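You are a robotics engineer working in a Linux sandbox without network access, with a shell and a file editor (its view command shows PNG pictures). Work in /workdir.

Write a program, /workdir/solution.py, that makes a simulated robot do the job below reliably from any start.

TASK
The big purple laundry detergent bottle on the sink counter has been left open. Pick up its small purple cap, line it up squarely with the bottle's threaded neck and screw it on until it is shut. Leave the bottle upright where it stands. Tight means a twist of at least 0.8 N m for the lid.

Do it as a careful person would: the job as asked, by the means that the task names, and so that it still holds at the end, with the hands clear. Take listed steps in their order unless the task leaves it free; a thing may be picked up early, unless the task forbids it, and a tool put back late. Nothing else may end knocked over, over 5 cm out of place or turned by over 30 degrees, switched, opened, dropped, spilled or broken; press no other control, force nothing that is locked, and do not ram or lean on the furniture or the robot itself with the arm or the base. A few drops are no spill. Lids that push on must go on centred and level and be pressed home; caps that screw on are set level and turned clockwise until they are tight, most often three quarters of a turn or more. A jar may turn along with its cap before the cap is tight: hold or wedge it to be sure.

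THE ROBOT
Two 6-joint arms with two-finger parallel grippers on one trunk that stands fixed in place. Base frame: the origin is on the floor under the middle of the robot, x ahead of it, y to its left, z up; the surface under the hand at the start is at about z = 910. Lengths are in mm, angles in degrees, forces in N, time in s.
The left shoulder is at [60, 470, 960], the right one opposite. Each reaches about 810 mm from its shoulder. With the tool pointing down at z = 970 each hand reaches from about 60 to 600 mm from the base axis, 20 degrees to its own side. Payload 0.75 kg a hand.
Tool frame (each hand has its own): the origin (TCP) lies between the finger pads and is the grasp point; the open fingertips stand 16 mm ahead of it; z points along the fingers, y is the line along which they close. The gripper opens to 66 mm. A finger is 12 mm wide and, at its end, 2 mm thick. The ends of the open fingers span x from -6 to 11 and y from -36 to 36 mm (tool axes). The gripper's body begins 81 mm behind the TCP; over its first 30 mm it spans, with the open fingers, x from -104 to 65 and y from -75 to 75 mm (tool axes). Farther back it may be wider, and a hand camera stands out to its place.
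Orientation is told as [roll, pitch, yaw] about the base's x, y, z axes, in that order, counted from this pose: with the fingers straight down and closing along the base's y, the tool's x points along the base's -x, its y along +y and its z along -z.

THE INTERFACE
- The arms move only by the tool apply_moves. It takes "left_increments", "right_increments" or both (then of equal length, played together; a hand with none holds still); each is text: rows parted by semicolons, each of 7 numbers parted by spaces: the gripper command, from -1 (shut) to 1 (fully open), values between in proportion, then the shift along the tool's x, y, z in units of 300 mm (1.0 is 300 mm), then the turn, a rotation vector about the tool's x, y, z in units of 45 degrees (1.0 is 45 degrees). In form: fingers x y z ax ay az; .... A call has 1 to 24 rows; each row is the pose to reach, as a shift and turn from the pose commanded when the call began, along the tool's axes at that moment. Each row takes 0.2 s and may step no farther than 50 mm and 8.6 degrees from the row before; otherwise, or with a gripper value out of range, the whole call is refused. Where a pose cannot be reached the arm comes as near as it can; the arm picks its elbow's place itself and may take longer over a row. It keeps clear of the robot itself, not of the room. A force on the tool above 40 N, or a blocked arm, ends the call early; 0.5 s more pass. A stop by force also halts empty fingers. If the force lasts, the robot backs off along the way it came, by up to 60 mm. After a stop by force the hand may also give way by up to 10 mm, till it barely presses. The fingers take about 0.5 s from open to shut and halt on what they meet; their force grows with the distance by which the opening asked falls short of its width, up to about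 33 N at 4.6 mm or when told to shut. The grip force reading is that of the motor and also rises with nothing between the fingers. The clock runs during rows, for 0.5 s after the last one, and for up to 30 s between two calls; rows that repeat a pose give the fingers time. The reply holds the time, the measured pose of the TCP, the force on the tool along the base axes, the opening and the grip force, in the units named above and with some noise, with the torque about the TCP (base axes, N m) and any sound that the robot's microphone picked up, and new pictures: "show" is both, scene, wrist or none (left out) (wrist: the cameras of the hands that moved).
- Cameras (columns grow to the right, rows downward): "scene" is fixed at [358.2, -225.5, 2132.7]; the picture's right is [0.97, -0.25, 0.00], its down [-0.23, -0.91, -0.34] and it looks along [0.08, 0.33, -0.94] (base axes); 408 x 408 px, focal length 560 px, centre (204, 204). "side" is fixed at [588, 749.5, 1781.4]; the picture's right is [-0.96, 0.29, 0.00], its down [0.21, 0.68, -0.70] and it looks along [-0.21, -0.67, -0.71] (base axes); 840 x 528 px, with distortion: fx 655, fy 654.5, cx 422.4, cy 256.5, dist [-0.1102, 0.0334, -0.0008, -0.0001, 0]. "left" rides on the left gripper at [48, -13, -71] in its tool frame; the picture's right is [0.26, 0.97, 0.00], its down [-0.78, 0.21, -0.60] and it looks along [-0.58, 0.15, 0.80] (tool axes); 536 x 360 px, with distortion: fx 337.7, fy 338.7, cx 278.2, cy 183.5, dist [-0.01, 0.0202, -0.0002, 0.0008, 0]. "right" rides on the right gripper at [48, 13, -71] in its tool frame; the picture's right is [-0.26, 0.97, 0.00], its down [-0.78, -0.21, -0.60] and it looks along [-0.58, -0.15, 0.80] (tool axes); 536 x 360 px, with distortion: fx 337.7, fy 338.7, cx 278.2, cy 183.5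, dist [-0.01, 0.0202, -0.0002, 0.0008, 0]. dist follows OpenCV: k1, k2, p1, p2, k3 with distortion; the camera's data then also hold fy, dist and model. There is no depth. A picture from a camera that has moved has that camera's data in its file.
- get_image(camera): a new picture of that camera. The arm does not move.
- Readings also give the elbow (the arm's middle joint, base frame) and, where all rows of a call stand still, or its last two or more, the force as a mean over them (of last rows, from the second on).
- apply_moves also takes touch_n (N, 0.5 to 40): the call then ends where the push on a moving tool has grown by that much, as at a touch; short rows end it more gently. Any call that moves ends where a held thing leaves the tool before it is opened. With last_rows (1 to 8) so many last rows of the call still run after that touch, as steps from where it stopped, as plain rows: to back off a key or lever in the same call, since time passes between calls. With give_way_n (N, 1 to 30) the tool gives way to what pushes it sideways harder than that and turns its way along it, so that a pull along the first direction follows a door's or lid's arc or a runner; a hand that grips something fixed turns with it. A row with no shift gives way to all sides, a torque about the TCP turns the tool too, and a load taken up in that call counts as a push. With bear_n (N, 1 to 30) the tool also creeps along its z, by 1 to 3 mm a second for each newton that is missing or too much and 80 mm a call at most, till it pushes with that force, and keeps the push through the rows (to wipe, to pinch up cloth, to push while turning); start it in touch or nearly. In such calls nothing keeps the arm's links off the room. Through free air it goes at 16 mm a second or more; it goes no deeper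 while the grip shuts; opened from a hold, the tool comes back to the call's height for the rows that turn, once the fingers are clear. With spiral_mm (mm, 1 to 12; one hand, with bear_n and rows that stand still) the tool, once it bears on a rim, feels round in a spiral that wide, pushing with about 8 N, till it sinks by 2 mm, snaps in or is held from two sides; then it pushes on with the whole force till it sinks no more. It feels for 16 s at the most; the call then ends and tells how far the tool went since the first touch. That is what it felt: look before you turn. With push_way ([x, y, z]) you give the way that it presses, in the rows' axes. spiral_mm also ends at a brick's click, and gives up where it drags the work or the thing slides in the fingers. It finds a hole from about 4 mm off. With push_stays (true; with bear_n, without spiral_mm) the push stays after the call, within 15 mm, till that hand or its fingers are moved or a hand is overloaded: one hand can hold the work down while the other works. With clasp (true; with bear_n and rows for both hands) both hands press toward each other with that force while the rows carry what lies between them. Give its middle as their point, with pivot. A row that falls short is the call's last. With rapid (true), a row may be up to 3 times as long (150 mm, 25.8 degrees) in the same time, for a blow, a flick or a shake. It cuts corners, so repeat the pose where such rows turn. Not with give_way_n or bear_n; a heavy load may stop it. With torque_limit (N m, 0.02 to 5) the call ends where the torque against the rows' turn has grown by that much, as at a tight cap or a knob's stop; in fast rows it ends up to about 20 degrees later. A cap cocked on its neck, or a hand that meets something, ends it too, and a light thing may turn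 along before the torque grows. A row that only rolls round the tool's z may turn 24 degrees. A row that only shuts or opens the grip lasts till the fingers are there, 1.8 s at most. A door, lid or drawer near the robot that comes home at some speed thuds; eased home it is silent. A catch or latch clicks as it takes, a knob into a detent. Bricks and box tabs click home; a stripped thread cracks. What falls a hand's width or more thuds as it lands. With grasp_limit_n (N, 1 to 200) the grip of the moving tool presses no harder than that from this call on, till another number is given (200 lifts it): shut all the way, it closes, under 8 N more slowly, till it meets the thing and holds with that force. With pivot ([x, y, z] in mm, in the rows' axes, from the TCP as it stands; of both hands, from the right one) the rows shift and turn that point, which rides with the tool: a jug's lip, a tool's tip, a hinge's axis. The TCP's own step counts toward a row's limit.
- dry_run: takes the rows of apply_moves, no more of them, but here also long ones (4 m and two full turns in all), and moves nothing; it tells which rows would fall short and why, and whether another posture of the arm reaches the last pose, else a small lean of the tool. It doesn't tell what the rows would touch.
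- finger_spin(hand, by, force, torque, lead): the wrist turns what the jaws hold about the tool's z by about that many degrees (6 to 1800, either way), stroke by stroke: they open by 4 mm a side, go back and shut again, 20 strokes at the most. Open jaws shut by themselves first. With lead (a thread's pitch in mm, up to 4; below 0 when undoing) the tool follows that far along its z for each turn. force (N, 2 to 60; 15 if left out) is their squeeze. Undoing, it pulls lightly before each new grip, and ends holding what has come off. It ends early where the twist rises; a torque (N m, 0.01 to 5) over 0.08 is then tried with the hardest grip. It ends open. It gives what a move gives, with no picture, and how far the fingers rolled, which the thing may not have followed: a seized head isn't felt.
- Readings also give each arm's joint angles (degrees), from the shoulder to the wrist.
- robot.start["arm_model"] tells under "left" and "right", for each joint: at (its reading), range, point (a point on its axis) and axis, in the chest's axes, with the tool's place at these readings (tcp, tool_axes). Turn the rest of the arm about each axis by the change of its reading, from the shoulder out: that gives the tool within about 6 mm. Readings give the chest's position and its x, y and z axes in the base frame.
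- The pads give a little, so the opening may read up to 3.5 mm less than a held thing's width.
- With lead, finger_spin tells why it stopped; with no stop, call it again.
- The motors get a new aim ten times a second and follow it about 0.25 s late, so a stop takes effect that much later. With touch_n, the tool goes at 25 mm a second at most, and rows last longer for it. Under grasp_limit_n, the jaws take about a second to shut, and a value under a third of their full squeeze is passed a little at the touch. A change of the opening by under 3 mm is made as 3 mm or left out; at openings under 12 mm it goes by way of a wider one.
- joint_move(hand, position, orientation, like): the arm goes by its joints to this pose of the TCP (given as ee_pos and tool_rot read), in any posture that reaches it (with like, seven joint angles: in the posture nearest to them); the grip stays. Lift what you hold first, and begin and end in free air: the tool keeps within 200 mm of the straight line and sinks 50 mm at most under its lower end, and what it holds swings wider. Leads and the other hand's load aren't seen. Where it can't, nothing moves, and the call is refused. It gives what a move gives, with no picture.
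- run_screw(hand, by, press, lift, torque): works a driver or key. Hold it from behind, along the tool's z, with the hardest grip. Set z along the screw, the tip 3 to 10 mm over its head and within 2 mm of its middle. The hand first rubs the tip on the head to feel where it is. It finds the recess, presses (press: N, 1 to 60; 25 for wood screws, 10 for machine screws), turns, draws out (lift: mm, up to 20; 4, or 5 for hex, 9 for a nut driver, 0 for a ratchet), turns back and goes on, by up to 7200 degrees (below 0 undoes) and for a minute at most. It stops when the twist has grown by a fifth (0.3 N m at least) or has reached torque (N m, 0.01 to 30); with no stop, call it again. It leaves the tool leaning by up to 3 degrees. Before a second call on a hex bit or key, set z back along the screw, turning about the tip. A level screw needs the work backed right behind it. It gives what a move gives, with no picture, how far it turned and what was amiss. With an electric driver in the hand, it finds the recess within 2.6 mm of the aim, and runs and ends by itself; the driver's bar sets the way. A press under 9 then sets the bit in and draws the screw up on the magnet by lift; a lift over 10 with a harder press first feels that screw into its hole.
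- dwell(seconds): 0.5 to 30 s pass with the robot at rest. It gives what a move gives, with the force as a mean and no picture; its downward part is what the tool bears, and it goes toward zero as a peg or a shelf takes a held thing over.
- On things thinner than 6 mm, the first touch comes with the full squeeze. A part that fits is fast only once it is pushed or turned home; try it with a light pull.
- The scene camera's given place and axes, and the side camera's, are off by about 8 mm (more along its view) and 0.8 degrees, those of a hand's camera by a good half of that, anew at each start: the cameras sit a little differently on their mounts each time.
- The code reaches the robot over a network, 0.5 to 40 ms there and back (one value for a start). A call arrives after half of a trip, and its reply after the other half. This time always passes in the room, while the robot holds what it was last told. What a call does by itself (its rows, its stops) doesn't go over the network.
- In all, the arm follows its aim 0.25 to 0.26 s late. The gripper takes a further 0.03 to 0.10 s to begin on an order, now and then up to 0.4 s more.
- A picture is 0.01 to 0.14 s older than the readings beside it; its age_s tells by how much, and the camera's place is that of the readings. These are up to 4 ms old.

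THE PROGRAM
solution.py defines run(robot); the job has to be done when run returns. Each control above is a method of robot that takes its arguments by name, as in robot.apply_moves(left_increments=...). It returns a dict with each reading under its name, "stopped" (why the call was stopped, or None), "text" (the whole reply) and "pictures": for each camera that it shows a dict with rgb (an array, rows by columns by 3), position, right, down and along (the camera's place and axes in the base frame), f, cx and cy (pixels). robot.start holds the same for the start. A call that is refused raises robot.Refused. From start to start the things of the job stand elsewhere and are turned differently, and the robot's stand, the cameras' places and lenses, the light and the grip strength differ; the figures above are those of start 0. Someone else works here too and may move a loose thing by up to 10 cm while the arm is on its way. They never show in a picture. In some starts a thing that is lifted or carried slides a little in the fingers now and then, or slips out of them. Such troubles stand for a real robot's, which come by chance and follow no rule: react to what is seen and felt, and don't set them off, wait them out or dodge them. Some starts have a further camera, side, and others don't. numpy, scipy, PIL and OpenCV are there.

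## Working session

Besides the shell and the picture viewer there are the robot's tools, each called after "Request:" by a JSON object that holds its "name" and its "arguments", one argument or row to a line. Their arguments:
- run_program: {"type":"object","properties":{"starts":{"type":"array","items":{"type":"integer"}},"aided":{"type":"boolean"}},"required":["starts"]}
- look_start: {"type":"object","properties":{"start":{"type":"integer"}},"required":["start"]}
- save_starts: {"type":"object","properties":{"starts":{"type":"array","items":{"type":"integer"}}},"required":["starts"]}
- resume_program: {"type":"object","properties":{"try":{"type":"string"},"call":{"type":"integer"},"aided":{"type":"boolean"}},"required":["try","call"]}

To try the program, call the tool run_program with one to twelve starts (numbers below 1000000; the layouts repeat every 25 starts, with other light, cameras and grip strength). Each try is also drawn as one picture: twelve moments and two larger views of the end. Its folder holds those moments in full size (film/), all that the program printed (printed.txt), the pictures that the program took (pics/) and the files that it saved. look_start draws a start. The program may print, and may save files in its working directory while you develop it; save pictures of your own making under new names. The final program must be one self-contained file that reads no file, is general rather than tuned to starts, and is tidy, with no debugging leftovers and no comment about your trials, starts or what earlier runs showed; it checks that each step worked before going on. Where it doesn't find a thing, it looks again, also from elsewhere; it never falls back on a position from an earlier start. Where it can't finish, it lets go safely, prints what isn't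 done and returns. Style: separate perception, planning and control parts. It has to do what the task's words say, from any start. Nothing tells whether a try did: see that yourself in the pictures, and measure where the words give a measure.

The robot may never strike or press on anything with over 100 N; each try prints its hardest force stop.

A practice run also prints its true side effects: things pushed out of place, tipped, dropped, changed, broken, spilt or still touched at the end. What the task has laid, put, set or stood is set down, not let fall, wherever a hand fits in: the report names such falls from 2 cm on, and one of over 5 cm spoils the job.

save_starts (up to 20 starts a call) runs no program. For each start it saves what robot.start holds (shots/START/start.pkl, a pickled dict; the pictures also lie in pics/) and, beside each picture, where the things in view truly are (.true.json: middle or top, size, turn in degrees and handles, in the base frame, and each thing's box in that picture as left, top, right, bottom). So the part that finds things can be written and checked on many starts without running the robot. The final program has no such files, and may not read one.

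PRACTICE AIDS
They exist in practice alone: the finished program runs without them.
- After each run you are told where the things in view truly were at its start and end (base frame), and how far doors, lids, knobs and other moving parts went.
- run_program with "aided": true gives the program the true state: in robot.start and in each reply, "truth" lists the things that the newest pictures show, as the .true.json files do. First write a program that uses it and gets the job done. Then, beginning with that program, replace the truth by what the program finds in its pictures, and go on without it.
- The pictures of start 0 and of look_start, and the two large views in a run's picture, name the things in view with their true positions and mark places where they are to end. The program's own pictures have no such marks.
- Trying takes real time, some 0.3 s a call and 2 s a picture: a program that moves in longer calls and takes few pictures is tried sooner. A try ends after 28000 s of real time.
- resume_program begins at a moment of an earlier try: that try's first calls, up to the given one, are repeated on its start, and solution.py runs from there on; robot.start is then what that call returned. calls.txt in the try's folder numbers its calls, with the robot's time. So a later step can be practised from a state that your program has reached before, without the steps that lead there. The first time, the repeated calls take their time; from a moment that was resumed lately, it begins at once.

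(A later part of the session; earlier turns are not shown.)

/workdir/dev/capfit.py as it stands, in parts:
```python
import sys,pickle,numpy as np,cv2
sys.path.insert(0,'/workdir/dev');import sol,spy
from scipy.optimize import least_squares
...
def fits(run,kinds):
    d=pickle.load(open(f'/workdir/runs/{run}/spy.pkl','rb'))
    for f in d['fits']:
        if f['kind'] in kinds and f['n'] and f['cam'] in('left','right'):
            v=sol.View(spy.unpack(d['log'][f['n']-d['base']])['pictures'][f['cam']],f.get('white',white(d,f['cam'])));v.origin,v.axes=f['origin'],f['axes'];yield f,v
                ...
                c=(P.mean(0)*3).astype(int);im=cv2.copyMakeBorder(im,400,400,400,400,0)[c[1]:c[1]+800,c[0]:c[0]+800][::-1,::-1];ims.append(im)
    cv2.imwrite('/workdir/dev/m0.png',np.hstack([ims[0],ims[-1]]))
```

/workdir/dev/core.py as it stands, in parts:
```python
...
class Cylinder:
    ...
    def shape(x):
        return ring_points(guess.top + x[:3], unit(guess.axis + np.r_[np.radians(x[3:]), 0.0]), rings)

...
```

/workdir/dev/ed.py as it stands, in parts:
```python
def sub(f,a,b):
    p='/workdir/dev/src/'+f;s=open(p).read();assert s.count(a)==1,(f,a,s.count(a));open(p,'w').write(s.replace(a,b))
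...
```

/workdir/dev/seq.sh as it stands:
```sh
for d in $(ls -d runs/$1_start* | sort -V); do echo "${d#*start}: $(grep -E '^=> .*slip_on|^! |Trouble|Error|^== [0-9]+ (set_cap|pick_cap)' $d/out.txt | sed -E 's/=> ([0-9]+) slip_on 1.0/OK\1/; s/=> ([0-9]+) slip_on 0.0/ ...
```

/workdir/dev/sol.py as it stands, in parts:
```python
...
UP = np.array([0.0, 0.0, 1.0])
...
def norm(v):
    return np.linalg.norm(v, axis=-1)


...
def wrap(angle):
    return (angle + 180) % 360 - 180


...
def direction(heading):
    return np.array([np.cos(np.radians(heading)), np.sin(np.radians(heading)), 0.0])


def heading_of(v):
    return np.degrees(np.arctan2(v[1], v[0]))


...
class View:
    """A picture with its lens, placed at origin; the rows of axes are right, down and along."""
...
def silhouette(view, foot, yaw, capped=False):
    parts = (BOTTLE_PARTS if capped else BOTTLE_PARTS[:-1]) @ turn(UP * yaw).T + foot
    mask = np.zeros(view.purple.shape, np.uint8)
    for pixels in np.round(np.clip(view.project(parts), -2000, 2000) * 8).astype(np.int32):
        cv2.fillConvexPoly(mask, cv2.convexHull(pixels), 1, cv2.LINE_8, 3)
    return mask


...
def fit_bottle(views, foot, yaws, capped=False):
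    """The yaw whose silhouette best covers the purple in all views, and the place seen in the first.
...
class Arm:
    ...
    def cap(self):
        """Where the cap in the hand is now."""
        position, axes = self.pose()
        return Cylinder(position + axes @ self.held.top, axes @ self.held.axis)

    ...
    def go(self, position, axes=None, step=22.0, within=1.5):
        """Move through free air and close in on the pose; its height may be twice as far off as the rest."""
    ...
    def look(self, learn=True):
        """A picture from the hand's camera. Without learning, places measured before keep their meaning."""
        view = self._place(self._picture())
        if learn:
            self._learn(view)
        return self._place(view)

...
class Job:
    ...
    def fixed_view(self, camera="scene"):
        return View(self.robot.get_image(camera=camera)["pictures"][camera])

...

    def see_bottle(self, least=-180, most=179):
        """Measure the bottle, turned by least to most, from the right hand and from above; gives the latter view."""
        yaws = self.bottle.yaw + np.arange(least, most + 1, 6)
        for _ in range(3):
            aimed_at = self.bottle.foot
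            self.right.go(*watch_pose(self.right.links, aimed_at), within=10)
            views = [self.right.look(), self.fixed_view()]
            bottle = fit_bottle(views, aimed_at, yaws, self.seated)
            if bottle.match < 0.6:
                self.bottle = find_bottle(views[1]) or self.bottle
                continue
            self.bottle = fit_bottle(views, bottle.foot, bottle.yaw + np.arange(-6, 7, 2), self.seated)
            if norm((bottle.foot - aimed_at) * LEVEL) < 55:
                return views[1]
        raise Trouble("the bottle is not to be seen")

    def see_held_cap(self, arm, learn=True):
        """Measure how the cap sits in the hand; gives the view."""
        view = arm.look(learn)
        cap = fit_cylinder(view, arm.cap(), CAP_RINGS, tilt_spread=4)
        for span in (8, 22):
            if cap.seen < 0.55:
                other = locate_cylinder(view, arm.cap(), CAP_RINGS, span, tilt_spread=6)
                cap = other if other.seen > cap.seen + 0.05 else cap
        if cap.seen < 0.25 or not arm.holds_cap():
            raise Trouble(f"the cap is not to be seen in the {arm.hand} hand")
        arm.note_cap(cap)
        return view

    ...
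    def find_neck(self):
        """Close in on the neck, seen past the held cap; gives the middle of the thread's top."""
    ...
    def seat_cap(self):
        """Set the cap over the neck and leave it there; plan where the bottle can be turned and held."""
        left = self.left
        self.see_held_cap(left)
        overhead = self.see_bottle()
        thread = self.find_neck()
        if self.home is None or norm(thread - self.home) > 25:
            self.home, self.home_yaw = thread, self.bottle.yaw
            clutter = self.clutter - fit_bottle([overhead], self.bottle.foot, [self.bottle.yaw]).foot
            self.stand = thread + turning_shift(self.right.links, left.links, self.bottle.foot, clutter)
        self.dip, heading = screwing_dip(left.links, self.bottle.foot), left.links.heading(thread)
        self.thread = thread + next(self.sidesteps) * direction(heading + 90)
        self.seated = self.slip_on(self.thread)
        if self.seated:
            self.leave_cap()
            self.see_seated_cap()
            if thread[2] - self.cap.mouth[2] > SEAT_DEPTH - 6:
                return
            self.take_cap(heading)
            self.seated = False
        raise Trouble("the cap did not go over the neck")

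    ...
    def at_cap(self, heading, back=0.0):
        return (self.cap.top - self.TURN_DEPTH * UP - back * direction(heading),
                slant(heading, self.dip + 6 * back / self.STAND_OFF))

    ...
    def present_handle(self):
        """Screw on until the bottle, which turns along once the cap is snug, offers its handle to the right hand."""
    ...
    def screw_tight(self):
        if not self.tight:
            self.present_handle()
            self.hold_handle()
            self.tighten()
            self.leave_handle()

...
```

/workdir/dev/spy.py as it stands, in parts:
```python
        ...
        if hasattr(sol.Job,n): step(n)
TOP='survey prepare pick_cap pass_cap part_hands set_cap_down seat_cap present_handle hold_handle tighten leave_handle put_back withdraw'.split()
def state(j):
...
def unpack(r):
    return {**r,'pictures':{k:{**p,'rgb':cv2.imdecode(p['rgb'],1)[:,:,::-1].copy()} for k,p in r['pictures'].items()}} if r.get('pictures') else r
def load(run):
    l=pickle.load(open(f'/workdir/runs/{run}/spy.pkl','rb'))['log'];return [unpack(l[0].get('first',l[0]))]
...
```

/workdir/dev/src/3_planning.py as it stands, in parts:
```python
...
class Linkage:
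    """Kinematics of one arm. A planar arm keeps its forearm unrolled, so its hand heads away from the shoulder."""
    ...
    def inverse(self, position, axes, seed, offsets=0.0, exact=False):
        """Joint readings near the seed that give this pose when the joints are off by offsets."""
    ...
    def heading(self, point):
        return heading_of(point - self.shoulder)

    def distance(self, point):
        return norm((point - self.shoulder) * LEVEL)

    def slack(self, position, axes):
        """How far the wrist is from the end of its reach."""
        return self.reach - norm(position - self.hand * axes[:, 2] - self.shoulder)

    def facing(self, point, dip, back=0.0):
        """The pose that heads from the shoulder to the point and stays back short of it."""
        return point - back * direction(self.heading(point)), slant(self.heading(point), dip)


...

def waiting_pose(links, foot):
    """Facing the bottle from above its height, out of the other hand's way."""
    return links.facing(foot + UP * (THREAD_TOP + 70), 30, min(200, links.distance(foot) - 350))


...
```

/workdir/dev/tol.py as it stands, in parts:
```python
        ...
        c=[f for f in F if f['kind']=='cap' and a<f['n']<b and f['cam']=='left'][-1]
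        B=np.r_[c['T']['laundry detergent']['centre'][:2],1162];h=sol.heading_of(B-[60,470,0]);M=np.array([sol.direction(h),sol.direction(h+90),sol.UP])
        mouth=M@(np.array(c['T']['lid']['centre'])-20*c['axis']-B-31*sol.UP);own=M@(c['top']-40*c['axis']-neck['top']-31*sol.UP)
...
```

```bash
cd /workdir; python3 dev/tight.py 040 | cut -c1-200; bash dev/seq.sh 040; grep -E '^v .* bottle|^== |Trouble|^The|^Not' runs/040_start405/out.txt | cut -c1-120 | sed 's/  */ /g'
```

```text
start39 rel snug [20, 19, 19, 19, 0] drift after 0 top-thread 6 3..6 shift [0.0, 0.0] end off [-1, -1] 0 maxtilt 0.0 strokes 9 gap ['21.0']
start202 rel snug [68, 18, 18, 18, -1] drift after 1 top-thread 6 2..6 shift [0.0, 0.0] end off [-2, 4] -4 maxtilt 0.0 strokes 7 gap ['24.1']
start204 rel snug [19, 19, 18, 19, 1] drift after -1 top-thread 6 2..6 shift [-27.0, -36.0] end off [1, 2] 0 maxtilt 0.0 strokes 11 gap ['21.6']
start217 rel snug [39, 20, 19, 20, -1] drift after 1 top-thread 6 4..6 shift [-27.0, -36.0] end off [-2, 0] -1 maxtilt 0.0 strokes 9 gap ['21.2']
start219 rel snug [62, 20, 19, 19, 1] drift after -1 top-thread 6 3..6 shift [-15.0, -42.0] end off [0, -1] -2 maxtilt 1.0 strokes 9 gap ['20.9']
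start312 rel snug [22, 23, 22, 22, -1] drift after 1 top-thread 6 2..6 shift [3.0, 0.0] end off [2, 3] -2 maxtilt 0.0 strokes 9 gap ['21.1']
start321 rel snug [27, 19, 18, 19, 0] drift after 0 top-thread 6 2..6 shift [-18.0, -33.0] end off [0, -1] 0 maxtilt 0.0 strokes 10 gap ['22.0']
start401 rel snug [20, 20, 19, 0] drift after 0 top-thread 6 4..6 shift [0.0, 0.0] end off [-2, 3] 7 maxtilt 0.0 strokes 9 gap ['22.6']
start405 rel snug [29, 19, 19, 19, 0] drift after 0 top-thread 6 2..6 shift [-12.0, -27.0] end off [-1, -4] -173 maxtilt 1.0 strokes 9 gap ['22.5']
start406 rel snug [18, 18, 17, 17, 0] drift after 0 top-thread 4 -1..4 shift [-12.0, -18.0] end off [0, -2] 0 maxtilt 0.0 strokes 10 gap ['21.1']
start411 rel snug [71, 37, 22, 23, 0] drift after 0 top-thread 6 3..7 shift [-9.0, -24.0] end off [-1, -2] 0 maxtilt 0.0 strokes 9 gap ['20.8']
start420 rel snug [19, 19, 19, 18, 1] drift after -1 top-thread 6 1..6 shift [-6.0, -15.0] end off [-7, -6] -1 maxtilt 1.0 strokes 10 gap ['23.6']
39: 17 pick_cap;OK74;
202: 17 pick_cap;OK76;
204: 17 pick_cap;OK77;
217: 17 pick_cap;OK72;! 217 STOP right;! 222 STOP right;! 224 STOP right;
219: 17 pick_cap;OK73;
312: 17 pick_cap;OK72;
321: 17 pick_cap;OK69;
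401: 17 pick_cap;OK72;
405: 17 pick_cap;OK78;handle could not be gripped.;
406: 17 pick_cap;OK69;
411: 17 pick_cap;OK74;
420: 17 pick_cap;no66;OK87;
== 0 survey
v 1 bottle [497.4 110.7 910. ] yaw -135 match 0.96 err[-4.6 -0.3 0. ] -172
== 1 prepare
== 15 withdraw
== 15 survey
v 16 bottle [497.4 109.6 910. ] yaw -135 match 0.95 err[-4.6 -1.4 0. ] -172
== 17 pick_cap
== 31 pass_cap
== 47 part_hands
== 54 seat_cap
v 57 bottle [502.5 104.8 916. ] yaw -135 match 0.94 err[ 0.5 -6.2 6. ] -172
v 57 bottle [502.5 104.8 916. ] yaw -135 match 0.94 err[ 0.5 -6.2 6. ] -172
== 58 find_neck
v 58 bottle [496.3 110.6 916. ] yaw -135 match 0.96 err[-5.7 -0.4 6. ] -172
== 62 slip_on [ 500.1 106.7 1193.9]
== 83 present_handle
== 83 stroke -2
v 102 bottle [491.7 67.9 913. ] yaw -125 match 0.94 err[ 0.7 -15.1 3. ] -175
v 102 bottle [506.6 84.2 917. ] yaw -121 match 0.97 err[15.6 1.2 7. ] -171
== 103 hold_handle
v 105 bottle [487.5 69.2 918. ] yaw -121 match 0.94 err[ -3.5 -13.8 8. ] -171
== 111 leave_handle
v 118 bottle [517.9 90. 916. ] yaw -121 match 0.95 err[ 9.9 -3. 6. ] -174
v 118 bottle [519.3 91.4 916. ] yaw -119 match 0.95 err[11.3 -1.6 6. ] -172
v 121 bottle [505.9 79.2 918. ] yaw -119 match 0.94 err[ -2.1 -13.8 8. ] -172
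== 127 leave_handle
v 134 bottle [541.2 97.6 917. ] yaw -113 match 0.91 err[12.2 -2.4 7. ] -169
v 134 bottle [540.6 98.4 917. ] yaw -115 match 0.93 err[11.6 -1.6 7. ] -171
v 137 bottle [524.6 80.4 907. ] yaw -115 match 0.95 err[ -4.4 -19.6 -3. ] -171
== 143 leave_handle
v 150 bottle [566.7 96.9 915. ] yaw -109 match 0.89 err[11.7 -3.1 5. ] -166
v 150 bottle [566.7 96.9 915. ] yaw -111 match 0.90 err[11.7 -3.1 5. ] -168
Trouble: the handle could not be gripped.
v 153 bottle [564.5 96.3 915. ] yaw 63 match 0.93 err[ 9.5 -3.7 5. ] 6
v 153 bottle [563.7 94.2 915. ] yaw 61 match 0.93 err[ 8.7 -5.8 5. ] 4
== 154 present_handle
== 154 stroke -187.8
v 175 bottle [488.1 74. 912. ] yaw 9 match 0.85 err[ -3.9 -10. 2. ] -1
v 175 bottle [483.6 67.3 912. ] yaw 11 match 0.84 err[ -8.4 -16.7 2. ] 1
v 178 bottle [487.7 74.4 916. ] yaw 9 match 0.84 err[-4.3 -9.6 6. ] -1
v 178 bottle [486.3 73. 916. ] yaw 9 match 0.84 err[ -5.7 -11. 6. ] -1
== 179 stroke -132.1
v 193 bottle [486.3 73. 915. ] yaw 5 match 0.83 err[ -4.7 -12. 5. ] -3
v 193 bottle [481.4 69.4 915. ] yaw 9 match 0.83 err[ -9.6 -15.6 5. ] 1
== 194 stroke -132.0
v 208 bottle [493.2 83. 914. ] yaw -1 match 0.84 err[ 3.2 -2. 4. ] -4
v 208 bottle [489.1 78.7 916. ] yaw 1 match 0.83 err[-0.9 -6.3 6. ] -2
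== 209 stroke -124.0
v 223 bottle [491.9 78.7 916. ] yaw -3 match 0.82 err[ 0.9 -5.3 6. ] -2
v 223 bottle [493.3 80.2 916. ] yaw -3 match 0.82 err[ 2.3 -3.8 6. ] -2
== 224 stroke -120.2
v 237 bottle [492.6 80.9 916. ] yaw -61 match 0.75 err[ 2.6 -4.1 6. ] 0
v 237 bottle [494.7 81.6 915. ] yaw -59 match 0.75 err[ 4.7 -3.4 5. ] 2
== 238 stroke -64.2
v 251 bottle [500.3 81.7 913. ] yaw -117 match 0.93 err[ 8.3 -2.3 3. ] 7
v 251 bottle [499.6 79.6 913. ] yaw -119 match 0.93 err[ 7.6 -4.4 3. ] 5
== 252 hold_handle
v 254 bottle [496.8 79.4 916. ] yaw -119 match 0.97 err[ 4.8 -4.6 6. ] 5
== 259 tighten
== 272 hard_stroke -27.1 4.0
== 297 leave_handle
== 302 put_back
v 304 bottle [500.3 70.4 913. ] yaw -125 match 0.93 err[ 3.3 -7.6 3. ] 1
v 304 bottle [500.3 70.4 911. ] yaw -123 match 0.93 err[ 3.3 -7.6 1. ] 3
== 305 stroke -11.8
v 318 bottle [494. 76.8 914. ] yaw -135 match 0.96 err[ 5. -2.2 4. ] 3
v 318 bottle [493.3 74.7 912. ] yaw -137 match 0.96 err[ 4.3 -4.3 2. ] 1
== 320 stroke 2.0
v 340 bottle [505.2 102.3 913. ] yaw -137 match 0.95 err[ 4.2 -4.7 3. ] -1
v 340 bottle [504.5 103. 913. ] yaw -133 match 0.95 err[ 3.5 -4. 3. ] 3
== 342 withdraw
== 344 withdraw
The cap is screwed on tight.
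== end 346 real 1068s
```

```bash
cd /workdir; cat dev/capfit.py | head -20; cat > dev/showbot.py <<'E'
import sys,numpy as np,cv2
sys.path.insert(0,'/workdir/dev');import sol,capfit
ims=[]
for f,v in capfit.fits(sys.argv[1],('bottle',)):
    key=str(f['n'])
    if key in sys.argv[2:] and key not in [k for k,_ in ims]:
        t=f['T']['laundry detergent'];row=[]
        for yaw,col in ((t['yaw'],(0,255,0)),(t['yaw']+180,(0,0,255))):
            b=sol.fit_bottle([v],f['foot'],[yaw],f['capped']);m=sol.silhouette(v,b.foot,b.yaw,f['capped'])
            ys,xs=np.nonzero(m);y0,y1,x0,x1=max(ys.min()-12,0),ys.max()+12,max(xs.min()-12,0),xs.max()+12
            S=330/(y1-y0);im=cv2.resize((255*(v.rgb/255)**0.7).astype(np.uint8)[y0:y1,x0:x1,::-1],None,fx=S,fy=S,interpolation=cv2.INTER_CUBIC)
            mm=cv2.resize(m[y0:y1,x0:x1],im.shape[1::-1],interpolation=cv2.INTER_NEAREST)
            cv2.drawContours(im,cv2.findContours(mm,cv2.RETR_LIST,cv2.CHAIN_APPROX_NONE)[0],-1,col,1)
            w=np.where(v.purple,1.,np.where(v.hiding,0,-.6));cv2.putText(im,f'{key} {w[m>0].sum():.0f}',(4,16),0,0.5,(0,255,255),1)
            row.append(cv2.copyMakeBorder(im,0,335-im.shape[0],0,2,0))
        ims.append((key,np.hstack(row)))
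cv2.imwrite('/workdir/dev/m0.png',np.hstack([i for _,i in ims]))
E
python3 dev/showbot.py 040_start405 57 58 105
```

```text
import sys,pickle,numpy as np,cv2
sys.path.insert(0,'/workdir/dev');import sol,spy
from scipy.optimize import least_squares
np.set_printoptions(precision=2,suppress=True,linewidth=200)
def white(d,cam):
    return sol.white_of(sol.View(spy.unpack([r for r in d['log'][1:] if cam in (r.get('pictures') or {})][0])['pictures'][cam]))
def fits(run,kinds):
    d=pickle.load(open(f'/workdir/runs/{run}/spy.pkl','rb'))
    for f in d['fits']:
        if f['kind'] in kinds and f['n'] and f['cam'] in('left','right'):
            v=sol.View(spy.unpack(d['log'][f['n']-d['base']])['pictures'][f['cam']],f.get('white',white(d,f['cam'])));v.origin,v.axes=f['origin'],f['axes'];yield f,v
if __name__=='__main__':
    ims=[]
    for run in('022_start0','022_start4'):
        for f,v in fits(run,('cap',)):
            if f['cam']=='left' and f['n']>55 and len(ims)<4 and f['n'] in (63,72,70,60,85):
                im=cv2.resize(v.rgb[:,:,::-1],None,fx=3,fy=3,interpolation=cv2.INTER_CUBIC);im=np.clip(im*1.8,0,255).astype(np.uint8)
                P=v.project(sol.ring_points(f['top'],f['axis'],sol.CAP_RINGS))
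                for p in P: cv2.circle(im,tuple(np.round(p*3+1).astype(int)),1,(0,255,0),-1)
                c=(P.mean(0)*3).astype(int);im=cv2.copyMakeBorder(im,400,400,400,400,0)[c[1]:c[1]+800,c[0]:c[0]+800][::-1,::-1];ims.append(im)
```

View /workdir/dev/m0.png

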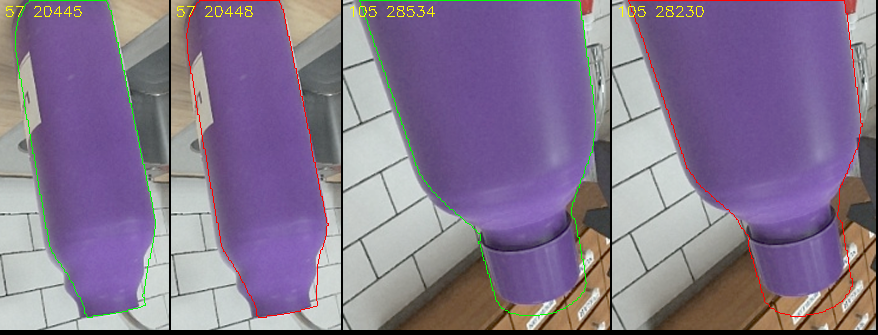

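```bash
cd /workdir; sed -i "s/for f,v in capfit.fits(sys.argv\[1\],('bottle',)):/for f,v in allfits(sys.argv[1]):/; s/^ims=\[\]/import pickle,spy\ndef allfits(run):\n    d=pickle.load(open(f'\/workdir\/runs\/{run}\/spy.pkl','rb'))\n    for f in d['fits']:\n        if f['kind']=='bottle':\n            v=sol.View(spy.unpack(d['log'][f['n']])['pictures'][f['cam']],f['white']);v.origin,v.axes=f['origin'],f['axes'];yield f,v\nims=[]/" dev/showbot.py; python3 dev/showbot.py 040_start405 16 153 254 255 ; python3 -c "
import pickle;d=pickle.load(open('/workdir/runs/040_start405/spy.pkl','rb'));print(list(d['log'][0]['pictures']))"
```

```text
['scene', 'right', 'left', 'side']
```

View /workdir/dev/m0.png

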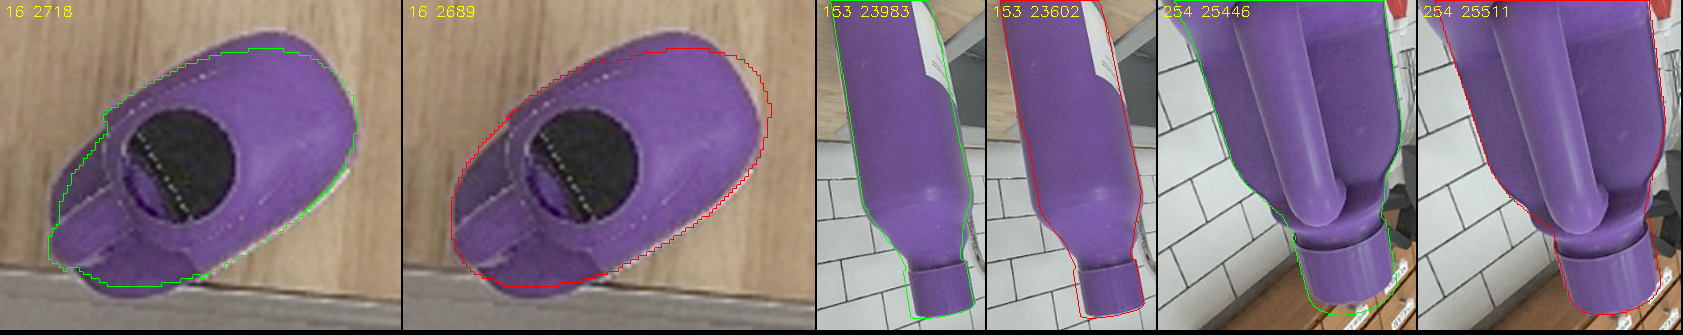

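```bash
cd /workdir; python3 - <<'E'
import sys;sys.path.insert(0,'dev')
from ed import *
J='5_job.py';P='3_planning.py'
sub(P,'''def waiting_pose(links, foot):''','''def flank_pose(links, foot):
    """From here the left hand's camera sees the bottle about a quarter turn away from the right hand's."""
    aside = -30 * direction(links.heading(foot) + 90)
    return links.facing(foot + aside + UP * 250, 58, min(220, links.distance(foot) - 290))


def waiting_pose(links, foot):''')
sub(J,'''    def see_bottle(self, least=-180, most=179):''','''    def see_bottle(self, least=-180, most=179, also=()):''')
sub(J,'''            views = [self.right.look(), self.fixed_view()]''','''            views = [self.right.look(), self.fixed_view(), *also]''')
sub(J,'''    def see_held_cap(self, arm, learn=True):''','''    def find_handle(self):
        """Seen from one end or from above, the bottle's ends look alike; the left hand's view tells them apart."""
        left, before = self.left, self.bottle.yaw
        left.go(*flank_pose(left.links, self.bottle.foot), within=10)
        view = left.look(learn=False)
        left.go(*self.at_cap(left.links.heading(self.cap.top), self.STAND_OFF + 15), within=6)
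        self.see_bottle(also=[view])
        if abs(wrap(self.bottle.yaw - before)) > 90:
            self.home_yaw += 180

    def see_held_cap(self, arm, learn=True):''')
sub(J,'''        thread = self.find_neck()
        if self.home is None or norm(thread - self.home) > 25:
            self.home, self.home_yaw = thread, self.bottle.yaw
''','''        thread, self.home_yaw = self.find_neck(), self.bottle.yaw
        if self.home is None or norm(thread - self.home) > 25:
            self.home = thread
''')
sub(J,'''        if not self.tight:
            self.present_handle()''','''        if not self.tight:
            self.find_handle()
            self.present_handle()''')
sub(J,'''        if self.seated:
            self.see_bottle()
''','''        if self.seated:
            self.see_bottle(-84, 90)
''')
E
sed -i "s/^TOP='survey prepare pick_cap pass_cap part_hands set_cap_down seat_cap /TOP='survey prepare pick_cap pass_cap part_hands set_cap_down seat_cap find_handle /" dev/spy.py
bash dev/build.sh
python3 - <<'E'
import sys,pickle,numpy as np
sys.path.insert(0,'/workdir/dev');import sol,json
from sol import *
np.set_printoptions(precision=0,suppress=True,linewidth=200)
# which saved starts have the bottle end-on to the right camera?
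import lib,glob
out=[]
for dn in sorted(glob.glob('/workdir/shots/*'),key=lambda s:int(s.split('/')[-1])):
    t=json.load(open(glob.glob(dn+'/pics/*scene.true.json')[0]))
    t=t if isinstance(t,list) else t.get('things',t)
    b=[x for x in t if 'detergent' in str(x.get('name',''))]
    if not b: continue
    b=b[0];c=b.get('centre') or b.get('middle');y=b.get('yaw',b.get('turn'))
    a=wrap(y-heading_of(np.array(c)-[60,-470,0])-180)
    if abs(a)<22 or abs(a)>158: out.append((int(dn.split('/')[-1]),round(a)))
print(out)
st=pickle.load(open('/workdir/shots/0/start.pkl','rb'));L=Linkage(st,'left',True)
for foot in ([406,136,910],[661,195,910],[528,297,910],[478,3,910]):
    p,a=flank_pose(L,np.array(foot,float));print(p,L.inverse(p,a,[20,-30,100,0,52,0]),L.slack(p,a))
E
```

```text
[(5, 164), (10, 14), (14, -171), (30, 164), (35, 14), (39, -171), (105, 164), (110, 14), (114, -171), (130, 164), (135, 14), (139, -171), (160, 14), (185, 14)]
[ 256.  255. 1160.] [ 48. -31. 105.   0.  74.  -0.] 182.65638255531633
[ 453.  268. 1160.] [27. -3. 80.  0. 71. -0.] 96.58538634699346
[ 326.  353. 1160.] [ 24. -31. 105.   0.  74.  -0.] 182.67147188457346
[ 317.  154. 1160.] [ 51. -10.  87.   0.  70.  -0.] 118.86731652093516
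```

Request:
{"name": "run_program", "arguments": {
  "starts": [405,505,510,610,514,502,511,518,504,520],
  "aided": true
}}

```text
start 405: the program ran to its end; ended at 483 s after 306 calls; force stops 0; side effects: none; picture: runs/041_start405/film.png
truly, at the start (base frame, mm): laundry detergent middle [502.0, 111.0, 1052.0], turned 37.0 degrees; dinner plate middle [460.0, -350.0, 920.0], turned 90.0 degrees; dish cloth middle [480.0, -740.0, 911.0], its own corners [[659.0, -867.0, 911.0], [610.0, -571.0, 911.0], [309.0, -615.0, 911.0], [361.0, -914.0, 911.0]], 100% lying open; tap spout middle [739.0, 445.0, 1182.0], turned to 0.0 degrees (shut 0.0, open 60.0); lid middle [520.0, -150.0, 930.0], turned 90.0 degrees
truly, at the end (base frame, mm): laundry detergent middle [504.0, 104.0, 1051.0], turned 45.0 degrees; lid middle [504.0, 104.0, 1177.0], turned -140.0 degrees; dinner plate middle [460.0, -350.0, 920.0], turned 90.0 degrees; tap spout middle [739.0, 445.0, 1182.0], turned to 0.0 degrees (shut 0.0, open 60.0); sponge middle [400.0, -80.0, 926.0]; cereal bowl middle [720.0, -450.0, 941.0], turned 90.0 degrees
truly, parts that move: tap spout turns from 0 (shut) to 60 (open) degrees: 0 at the start, 0 to 0 on the way, 0 at the end; dishwasher program dial turns from 0 (shut) to 240 (open) degrees: 0 at the start, 0 to 0 on the way, 0 at the end; dishwasher power button slides from 0 (shut) to 2 (open) mm: -0 at the start, -0 to -0 on the way, -0 at the end; candles drawer slides from 0 (shut) to 95 (open) mm: 0 at the start, 0 to 0 on the way, 0 at the end

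start 505: the program ran to its end; ended at 535 s after 339 calls; force stops 0; side effects: none; picture: runs/041_start505/film.png
truly, at the start (base frame, mm): laundry detergent middle [502.0, 111.0, 1052.0], turned 37.0 degrees; dinner plate middle [460.0, -350.0, 920.0], turned 90.0 degrees; dishwasher start button middle [289.0, -490.0, 771.0], slid to -0.0 (shut 0.0, open 2.0); dish cloth middle [480.0, -740.0, 911.0], its own corners [[659.0, -867.0, 911.0], [610.0, -571.0, 911.0], [309.0, -615.0, 911.0], [361.0, -914.0, 911.0]], 100% lying open; tap spout middle [739.0, 445.0, 1182.0], turned to 0.0 degrees (shut 0.0, open 60.0); lid middle [520.0, -150.0, 930.0], turned 90.0 degrees
truly, at the end (base frame, mm): laundry detergent middle [501.0, 107.0, 1051.0], turned 36.0 degrees; lid middle [501.0, 107.0, 1177.0], turned -141.0 degrees; dinner plate middle [460.0, -350.0, 920.0], turned 90.0 degrees; tap spout middle [739.0, 445.0, 1182.0], turned to 0.0 degrees (shut 0.0, open 60.0); sponge middle [400.0, -80.0, 926.0]; cereal bowl middle [720.0, -450.0, 941.0], turned 90.0 degrees
truly, parts that move: dishwasher start button slides from 0 (shut) to 2 (open) mm: -0 at the start, -0 to -0 on the way, -0 at the end; tap spout turns from 0 (shut) to 60 (open) degrees: 0 at the start, 0 to 0 on the way, 0 at the end; dishwasher program dial turns from 0 (shut) to 240 (open) degrees: 0 at the start, 0 to 0 on the way, 0 at the end; dishwasher power button slides from 0 (shut) to 2 (open) mm: -0 at the start, -0 to -0 on the way, -0 at the end; candles drawer slides from 0 (shut) to 95 (open) mm: -0 at the start, -0 to -0 on the way, -0 at the end

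start 510: the program ran to its end; ended at 409 s after 284 calls; force stops 0; side effects: none; picture: runs/041_start510/film.png
truly, at the start (base frame, mm): laundry detergent middle [620.0, 150.0, 1051.0], turned -118.0 degrees; dish cloth middle [480.0, -640.0, 911.0], its own corners [[659.0, -767.0, 911.0], [610.0, -471.0, 911.0], [309.0, -515.0, 911.0], [361.0, -814.0, 911.0]], 100% lying open; dinner plate middle [460.0, -250.0, 920.0], turned 90.0 degrees; kitchen roll middle [600.0, -760.0, 1026.0], turned 90.0 degrees; tap spout middle [739.0, 545.0, 1182.0], turned to 0.0 degrees (shut 0.0, open 60.0)
truly, at the end (base frame, mm): laundry detergent middle [620.0, 150.0, 1051.0], turned -120.0 degrees; lid middle [620.0, 150.0, 1177.0], turned -143.0 degrees; dinner plate middle [460.0, -250.0, 920.0], turned 90.0 degrees; tap spout middle [739.0, 545.0, 1182.0], turned to 0.0 degrees (shut 0.0, open 60.0); dish cloth middle [480.0, -640.0, 911.0], its own corners [[659.0, -767.0, 911.0], [610.0, -471.0, 911.0], [309.0, -515.0, 911.0], [361.0, -814.0, 911.0]], 100% lying open; cereal bowl middle [720.0, -350.0, 941.0], turned 90.0 degrees
truly, parts that move: tap spout turns from 0 (shut) to 60 (open) degrees: 0 at the start, 0 to 0 on the way, 0 at the end; dishwasher program dial turns from 0 (shut) to 240 (open) degrees: 0 at the start, 0 to 0 on the way, 0 at the end; dishwasher power button slides from 0 (shut) to 2 (open) mm: -0 at the start, -0 to -0 on the way, -0 at the end; candles drawer slides from 0 (shut) to 95 (open) mm: 0 at the start, 0 to 0 on the way, 0 at the end; ginger drawer slides from 0 (shut) to 95 (open) mm: 0 at the start, 0 to 0 on the way, 0 at the end; tap lever turns from 0 (shut) to 40 (open) degrees: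 0 at the start, 0 to 0 on the way, 0 at the end

start 610: the program ran to its end; ended at 394 s after 276 calls; force stops 0; side effects: none; picture: runs/041_start610/film.png
truly, at the start (base frame, mm): laundry detergent middle [620.0, 150.0, 1051.0], turned -118.0 degrees; dish cloth middle [480.0, -640.0, 911.0], its own corners [[659.0, -767.0, 911.0], [610.0, -471.0, 911.0], [309.0, -515.0, 911.0], [361.0, -814.0, 911.0]], 100% lying open; dinner plate middle [460.0, -250.0, 920.0], turned 90.0 degrees; kitchen roll middle [600.0, -760.0, 1026.0], turned 90.0 degrees; tap spout middle [739.0, 545.0, 1182.0], turned to 0.0 degrees (shut 0.0, open 60.0)
truly, at the end (base frame, mm): laundry detergent middle [621.0, 145.0, 1051.0], turned -125.0 degrees; lid middle [621.0, 145.0, 1177.0], turned -147.0 degrees; dinner plate middle [460.0, -250.0, 920.0], turned 90.0 degrees; tap spout middle [739.0, 545.0, 1182.0], turned to 0.0 degrees (shut 0.0, open 60.0); dish cloth middle [480.0, -640.0, 911.0], its own corners [[659.0, -767.0, 911.0], [610.0, -471.0, 911.0], [309.0, -515.0, 911.0], [361.0, -814.0, 911.0]], 100% lying open; cereal bowl middle [720.0, -350.0, 941.0], turned 90.0 degrees
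truly, parts that move: tap spout turns from 0 (shut) to 60 (open) degrees: 0 at the start, 0 to 0 on the way, 0 at the end; dishwasher program dial turns from 0 (shut) to 240 (open) degrees: 0 at the start, 0 to 0 on the way, 0 at the end; candles drawer slides from 0 (shut) to 95 (open) mm: 0 at the start, 0 to 0 on the way, 0 at the end; ginger drawer slides from 0 (shut) to 95 (open) mm: 0 at the start, 0 to 0 on the way, 0 at the end; bouillon drawer slides from 0 (shut) to 95 (open) mm: 0 at the start, 0 to 0 on the way, 0 at the end; tap lever turns from 0 (shut) to 40 (open) degrees: 0 at the start, 0 to 0 on the way, 0 at the end

start 514: the program ran to its end; ended at 444 s after 283 calls; force stops 0; side effects: none; picture: runs/041_start514/film.png
truly, at the start (base frame, mm): laundry detergent middle [601.0, 119.0, 1051.0], turned 56.0 degrees; dish cloth middle [480.0, -640.0, 911.0], its own corners [[659.0, -767.0, 911.0], [610.0, -471.0, 911.0], [309.0, -515.0, 911.0], [361.0, -814.0, 911.0]], 100% lying open; dinner plate middle [460.0, -250.0, 920.0], turned 90.0 degrees; dishwasher start button middle [289.0, -390.0, 771.0], slid to -0.0 (shut 0.0, open 2.0); kitchen roll middle [600.0, -760.0, 1026.0], turned 90.0 degrees; tap spout middle [739.0, 545.0, 1182.0], turned to 0.0 degrees (shut 0.0, open 60.0)
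truly, at the end (base frame, mm): laundry detergent middle [596.0, 122.0, 1051.0], turned 57.0 degrees; lid middle [596.0, 122.0, 1177.0], turned -141.0 degrees; dinner plate middle [460.0, -250.0, 920.0], turned 90.0 degrees; tap spout middle [739.0, 545.0, 1182.0], turned to 0.0 degrees (shut 0.0, open 60.0); dish cloth middle [480.0, -640.0, 911.0], its own corners [[659.0, -767.0, 911.0], [610.0, -471.0, 911.0], [309.0, -515.0, 911.0], [361.0, -814.0, 911.0]], 100% lying open; cereal bowl middle [720.0, -350.0, 941.0], turned 90.0 degrees
truly, parts that move: dishwasher start button slides from 0 (shut) to 2 (open) mm: -0 at the start, -0 to -0 on the way, -0 at the end; tap spout turns from 0 (shut) to 60 (open) degrees: 0 at the start, 0 to 0 on the way, 0 at the end; dishwasher program dial turns from 0 (shut) to 240 (open) degrees: 0 at the start, 0 to 0 on the way, 0 at the end; candles drawer slides from 0 (shut) to 95 (open) mm: -0 at the start, -0 to -0 on the way, -0 at the end; tap lever turns from 0 (shut) to 40 (open) degrees: 0 at the start, 0 to 0 on the way, 0 at the end

start 502: the program ran to its end; ended at 370 s after 239 calls; force stops 0; side effects: none; picture: runs/041_start502/film.png
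truly, at the start (base frame, mm): laundry detergent middle [416.0, 144.0, 1051.0], turned -33.0 degrees; dinner plate middle [460.0, -300.0, 920.0], turned 90.0 degrees; dish cloth middle [480.0, -690.0, 911.0], its own corners [[659.0, -817.0, 911.0], [610.0, -521.0, 911.0], [309.0, -565.0, 911.0], [361.0, -864.0, 911.0]], 100% lying open; tap spout middle [739.0, 495.0, 1182.0], turned to 0.0 degrees (shut 0.0, open 60.0)
truly, at the end (base frame, mm): laundry detergent middle [413.0, 138.0, 1051.0], turned -34.0 degrees; lid middle [413.0, 138.0, 1177.0], turned -148.0 degrees; dinner plate middle [460.0, -300.0, 920.0], turned 90.0 degrees; tap spout middle [739.0, 495.0, 1182.0], turned to 0.0 degrees (shut 0.0, open 60.0); cereal bowl middle [720.0, -400.0, 941.0], turned 90.0 degrees; dish cloth middle [480.0, -690.0, 911.0], its own corners [[659.0, -817.0, 911.0], [610.0, -521.0, 911.0], [309.0, -565.0, 911.0], [361.0, -864.0, 911.0]], 100% lying open
truly, parts that move: tap spout turns from 0 (shut) to 60 (open) degrees: 0 at the start, 0 to 0 on the way, 0 at the end; dishwasher program dial turns from 0 (shut) to 240 (open) degrees: 0 at the start, 0 to 0 on the way, 0 at the end; dishwasher power button slides from 0 (shut) to 2 (open) mm: -0 at the start, -0 to -0 on the way, -0 at the end

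start 511: the program ran to its end; ended at 404 s after 259 calls; force stops 0; side effects: none; picture: runs/041_start511/film.png
truly, at the start (base frame, mm): laundry detergent middle [469.0, 0.0, 1051.0], turned -56.0 degrees; dinner plate middle [460.0, -450.0, 920.0], turned 90.0 degrees; lid middle [520.0, -250.0, 930.0], turned 90.0 degrees; sponge middle [400.0, -180.0, 926.0]; dishwasher program dial middle [280.0, -310.0, 777.0], turned to 0.0 degrees (shut 0.0, open 240.0)
truly, at the end (base frame, mm): laundry detergent middle [467.0, 0.0, 1051.0], turned -55.0 degrees; dinner plate middle [460.0, -450.0, 920.0], turned 90.0 degrees; tap spout middle [739.0, 345.0, 1182.0], turned to 0.0 degrees (shut 0.0, open 60.0); sponge middle [400.0, -180.0, 926.0]; lid middle [467.0, 0.0, 1177.0], turned -131.0 degrees; mug middle [708.0, -266.0, 958.0], turned 130.0 degrees
truly, parts that move: dishwasher program dial turns from 0 (shut) to 240 (open) degrees: 0 at the start, 0 to 0 on the way, 0 at the end; tap spout turns from 0 (shut) to 60 (open) degrees: 0 at the start, 0 to 0 on the way, 0 at the end; candles drawer slides from 0 (shut) to 95 (open) mm: -0 at the start, -0 to -0 on the way, -0 at the end

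start 518: the program ran to its end; ended at 520 s after 327 calls; force stops 0; side effects: none; picture: runs/041_start518/film.png
truly, at the start (base frame, mm): laundry detergent middle [535.0, 273.0, 1051.0], turned -169.0 degrees; dish cloth middle [480.0, -590.0, 911.0], its own corners [[659.0, -717.0, 911.0], [610.0, -421.0, 911.0], [309.0, -465.0, 911.0], [361.0, -764.0, 911.0]], 100% lying open; dinner plate middle [460.0, -200.0, 920.0], turned 90.0 degrees; kitchen roll middle [600.0, -710.0, 1026.0], turned 90.0 degrees
truly, at the end (base frame, mm): laundry detergent middle [535.0, 273.0, 1051.0], turned -164.0 degrees; lid middle [535.0, 273.0, 1177.0], turned -130.0 degrees; dish cloth middle [480.0, -590.0, 911.0], its own corners [[659.0, -717.0, 911.0], [610.0, -421.0, 911.0], [309.0, -465.0, 911.0], [361.0, -764.0, 911.0]], 100% lying open; dinner plate middle [460.0, -200.0, 920.0], turned 90.0 degrees; kitchen roll middle [600.0, -710.0, 1026.0], turned 90.0 degrees; sponge middle [400.0, 70.0, 926.0]; cereal bowl middle [720.0, -300.0, 941.0], turned 90.0 degrees
truly, parts that move: tap spout turns from 0 (shut) to 60 (open) degrees: 0 at the start, 0 to 0 on the way, 0 at the end; candles drawer slides from 0 (shut) to 95 (open) mm: -0 at the start, -0 to -0 on the way, -0 at the end; tap lever turns from 0 (shut) to 40 (open) degrees: 0 at the start, 0 to 0 on the way, 0 at the end

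start 504: the program ran to its end; ended at 473 s after 293 calls; force stops 0; side effects: none; picture: runs/041_start504/film.png
truly, at the start (base frame, mm): laundry detergent middle [667.0, 181.0, 1051.0], turned 128.0 degrees; dish cloth middle [530.0, -590.0, 911.0], its own corners [[709.0, -717.0, 911.0], [660.0, -421.0, 911.0], [359.0, -465.0, 911.0], [411.0, -764.0, 911.0]], 100% lying open; dinner plate middle [510.0, -200.0, 920.0], turned 90.0 degrees; kitchen roll middle [650.0, -710.0, 1026.0], turned 90.0 degrees
truly, at the end (base frame, mm): laundry detergent middle [669.0, 182.0, 1051.0], turned 130.0 degrees; lid middle [669.0, 182.0, 1177.0], turned -129.0 degrees; dinner plate middle [510.0, -200.0, 920.0], turned 90.0 degrees; dish cloth middle [530.0, -590.0, 911.0], its own corners [[709.0, -717.0, 911.0], [660.0, -421.0, 911.0], [359.0, -465.0, 911.0], [411.0, -764.0, 911.0]], 100% lying open; tap spout middle [789.0, 595.0, 1182.0], turned to 0.0 degrees (shut 0.0, open 60.0); kitchen roll middle [650.0, -710.0, 1026.0], turned 90.0 degrees
truly, parts that move: tap spout turns from 0 (shut) to 60 (open) degrees: 0 at the start, 0 to 0 on the way, 0 at the end; dishwasher program dial turns from 0 (shut) to 240 (open) degrees: 0 at the start, 0 to 0 on the way, 0 at the end; candles drawer slides from 0 (shut) to 95 (open) mm: -0 at the start, -0 to -0 on the way, -0 at the end; tap lever turns from 0 (shut) to 40 (open) degrees: 0 at the start, 0 to 0 on the way, 0 at the end

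start 520: the program ran to its end; ended at 537 s after 344 calls; force stops 0; side effects: none; picture: runs/041_start520/film.png
truly, at the start (base frame, mm): laundry detergent middle [430.0, 152.0, 1052.0], turned 111.0 degrees; dinner plate middle [460.0, -300.0, 920.0], turned 90.0 degrees; dish cloth middle [480.0, -690.0, 911.0], its own corners [[659.0, -817.0, 911.0], [610.0, -521.0, 911.0], [309.0, -565.0, 911.0], [361.0, -864.0, 911.0]], 100% lying open; tap spout middle [739.0, 495.0, 1182.0], turned to 0.0 degrees (shut 0.0, open 60.0)
truly, at the end (base frame, mm): laundry detergent middle [429.0, 146.0, 1051.0], turned 110.0 degrees; lid middle [429.0, 146.0, 1177.0], turned -148.0 degrees; dinner plate middle [460.0, -300.0, 920.0], turned 90.0 degrees; tap spout middle [739.0, 495.0, 1182.0], turned to 0.0 degrees (shut 0.0, open 60.0); cereal bowl middle [720.0, -400.0, 941.0], turned 90.0 degrees; dish cloth middle [480.0, -690.0, 911.0], its own corners [[659.0, -817.0, 911.0], [610.0, -521.0, 911.0], [309.0, -565.0, 911.0], [361.0, -864.0, 911.0]], 100% lying open
truly, parts that move: tap spout turns from 0 (shut) to 60 (open) degrees: 0 at the start, 0 to 0 on the way, 0 at the end
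```

```bash
cd /workdir; cp -r dev/src dev/src_v7; python3 dev/tight.py 041 | cut -c1-200; bash dev/seq.sh 041; cat > dev/margin.py <<'E'
import sys,pickle,glob,numpy as np
sys.path.insert(0,'/workdir/dev');import sol,spy
for dn in sorted(glob.glob(f'/workdir/runs/{sys.argv[1]}_start*')):
    d=pickle.load(open(dn+'/spy.pkl','rb'));F=[f for f in d['fits'] if f['kind']=='bottle' and f['nyaw']>50]
    i=next(i for i,f in enumerate(F) if f['cam']=='left');out=[]
    for f in F[i-2:i+1]:
        v=sol.View(spy.unpack(d['log'][f['n']])['pictures'][f['cam']],f['white']);v.origin,v.axes=f['origin'],f['axes']
        t=f['T']['laundry detergent'];w=np.where(v.purple,1.,np.where(v.hiding,0,-.6));area=sol.silhouette(v,f['foot'],0.,True).sum();s=[]
        for flip in (0,180):
            b=sol.fit_bottle([v],f['foot'],t['yaw']+flip+np.arange(-18,19,6),True);s.append(w[sol.silhouette(v,b.foot,b.yaw,True)>0].sum()/area)
        out.append(f"{f['cam']} {s[0]-s[1]:+.3f}")
    print(dn.split('start')[-1],*out,'yaw err %.0f'%sol.wrap(F[i]['yaw']-t['yaw']))
E
python3 dev/margin.py 041; python3 dev/showbot.py 041_start405 $(python3 -c "
import pickle;d=pickle.load(open('/workdir/runs/041_start405/spy.pkl','rb'));print([f['n'] for f in d['fits'] if f['kind']=='bottle' and f['cam']=='left'][0])")
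```

```text
start405 rel snug [29, 18, 18, 19, 1] drift after -1 top-thread 6 0..6 shift [-12.0, -27.0] end off [2, -7] 8 maxtilt 1.0 strokes 10 gap ['21.8']
start502 rel snug [80, 25, 19, 20, 0] drift after 0 top-thread 6 3..6 shift [-3.0, -9.0] end off [-3, -6] -1 maxtilt 0.0 strokes 7 gap ['22.4']
start504 rel snug [18, 18, 18, 18, 0] drift after 0 top-thread 6 3..6 shift [-27.0, -36.0] end off [2, 1] 2 maxtilt 0.0 strokes 10 gap ['21.6']
start505 rel snug [31, 19, 19, 19, 0] drift after 0 top-thread 5 1..5 shift [-15.0, -33.0] end off [-1, -4] -1 maxtilt 1.0 strokes 10 gap ['21.6']
start510 rel snug [-94, -94, -94, -94, -142, 170, 122, 74, 26, -1] drift after 1 top-thread 6 4..6 shift [0.0, 0.0] end off [0, 0] -2 maxtilt 0.0 strokes 1 gap ['21.6']
start511 rel snug [71, 32, 19, 19, 0] drift after 0 top-thread 7 4..7 shift [-6.0, -18.0] end off [-2, 0] 1 maxtilt 0.0 strokes 8 gap ['23.2']
start514 rel snug [20, 20, 19, 19, 0] drift after 0 top-thread 6 3..8 shift [0.0, 0.0] end off [-5, 3] 1 maxtilt 0.0 strokes 9 gap ['23.8']
start518 rel snug [21, 20, 20, 20, 2, 1] drift after -1 top-thread 6 3..7 shift [-15.0, -42.0] end off [0, 0] 5 maxtilt 1.0 strokes 10 gap ['24.1']
start520 rel snug [21, 21, 20, 20, 1] drift after -1 top-thread 6 1..6 shift [-12.0, -21.0] end off [-1, -6] -1 maxtilt 1.0 strokes 10 gap ['22.9']
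start610 rel snug [-95, -95, -95, -95, -142, 170, 123, 74, 28, 0] drift after 0 top-thread 5 4..6 shift [0.0, 0.0] end off [1, -5] -7 maxtilt 0.0 strokes 0 gap ['20.9']
405: 17 pick_cap;OK68;
502: 17 pick_cap;OK67;
504: 17 pick_cap;OK73;
505: 17 pick_cap;no67;no85;no100;OK118;
510: 17 pick_cap;OK73;
511: 17 pick_cap;OK69;
514: 17 pick_cap;OK75;
518: 17 pick_cap;OK75;
520: 17 pick_cap;no68;no86;no102;OK120;
610: 17 pick_cap;OK74;
405 right +0.000 scene -0.016 left +0.069 yaw err 1
502 right +0.091 scene +0.015 left +0.002 yaw err 2
504 right +0.088 scene +0.034 left +0.038 yaw err 0
505 right +0.002 scene +0.021 left +0.070 yaw err -1
510 right +0.023 scene -0.000 left +0.094 yaw err -2
511 right +0.082 scene +0.039 left +0.004 yaw err -1
514 right +0.015 scene +0.025 left +0.108 yaw err -3
518 right +0.021 scene +0.038 left +0.028 yaw err 0
520 right +0.028 scene +0.024 left +0.030 yaw err -4
610 right +0.024 scene +0.026 left +0.092 yaw err 2
```

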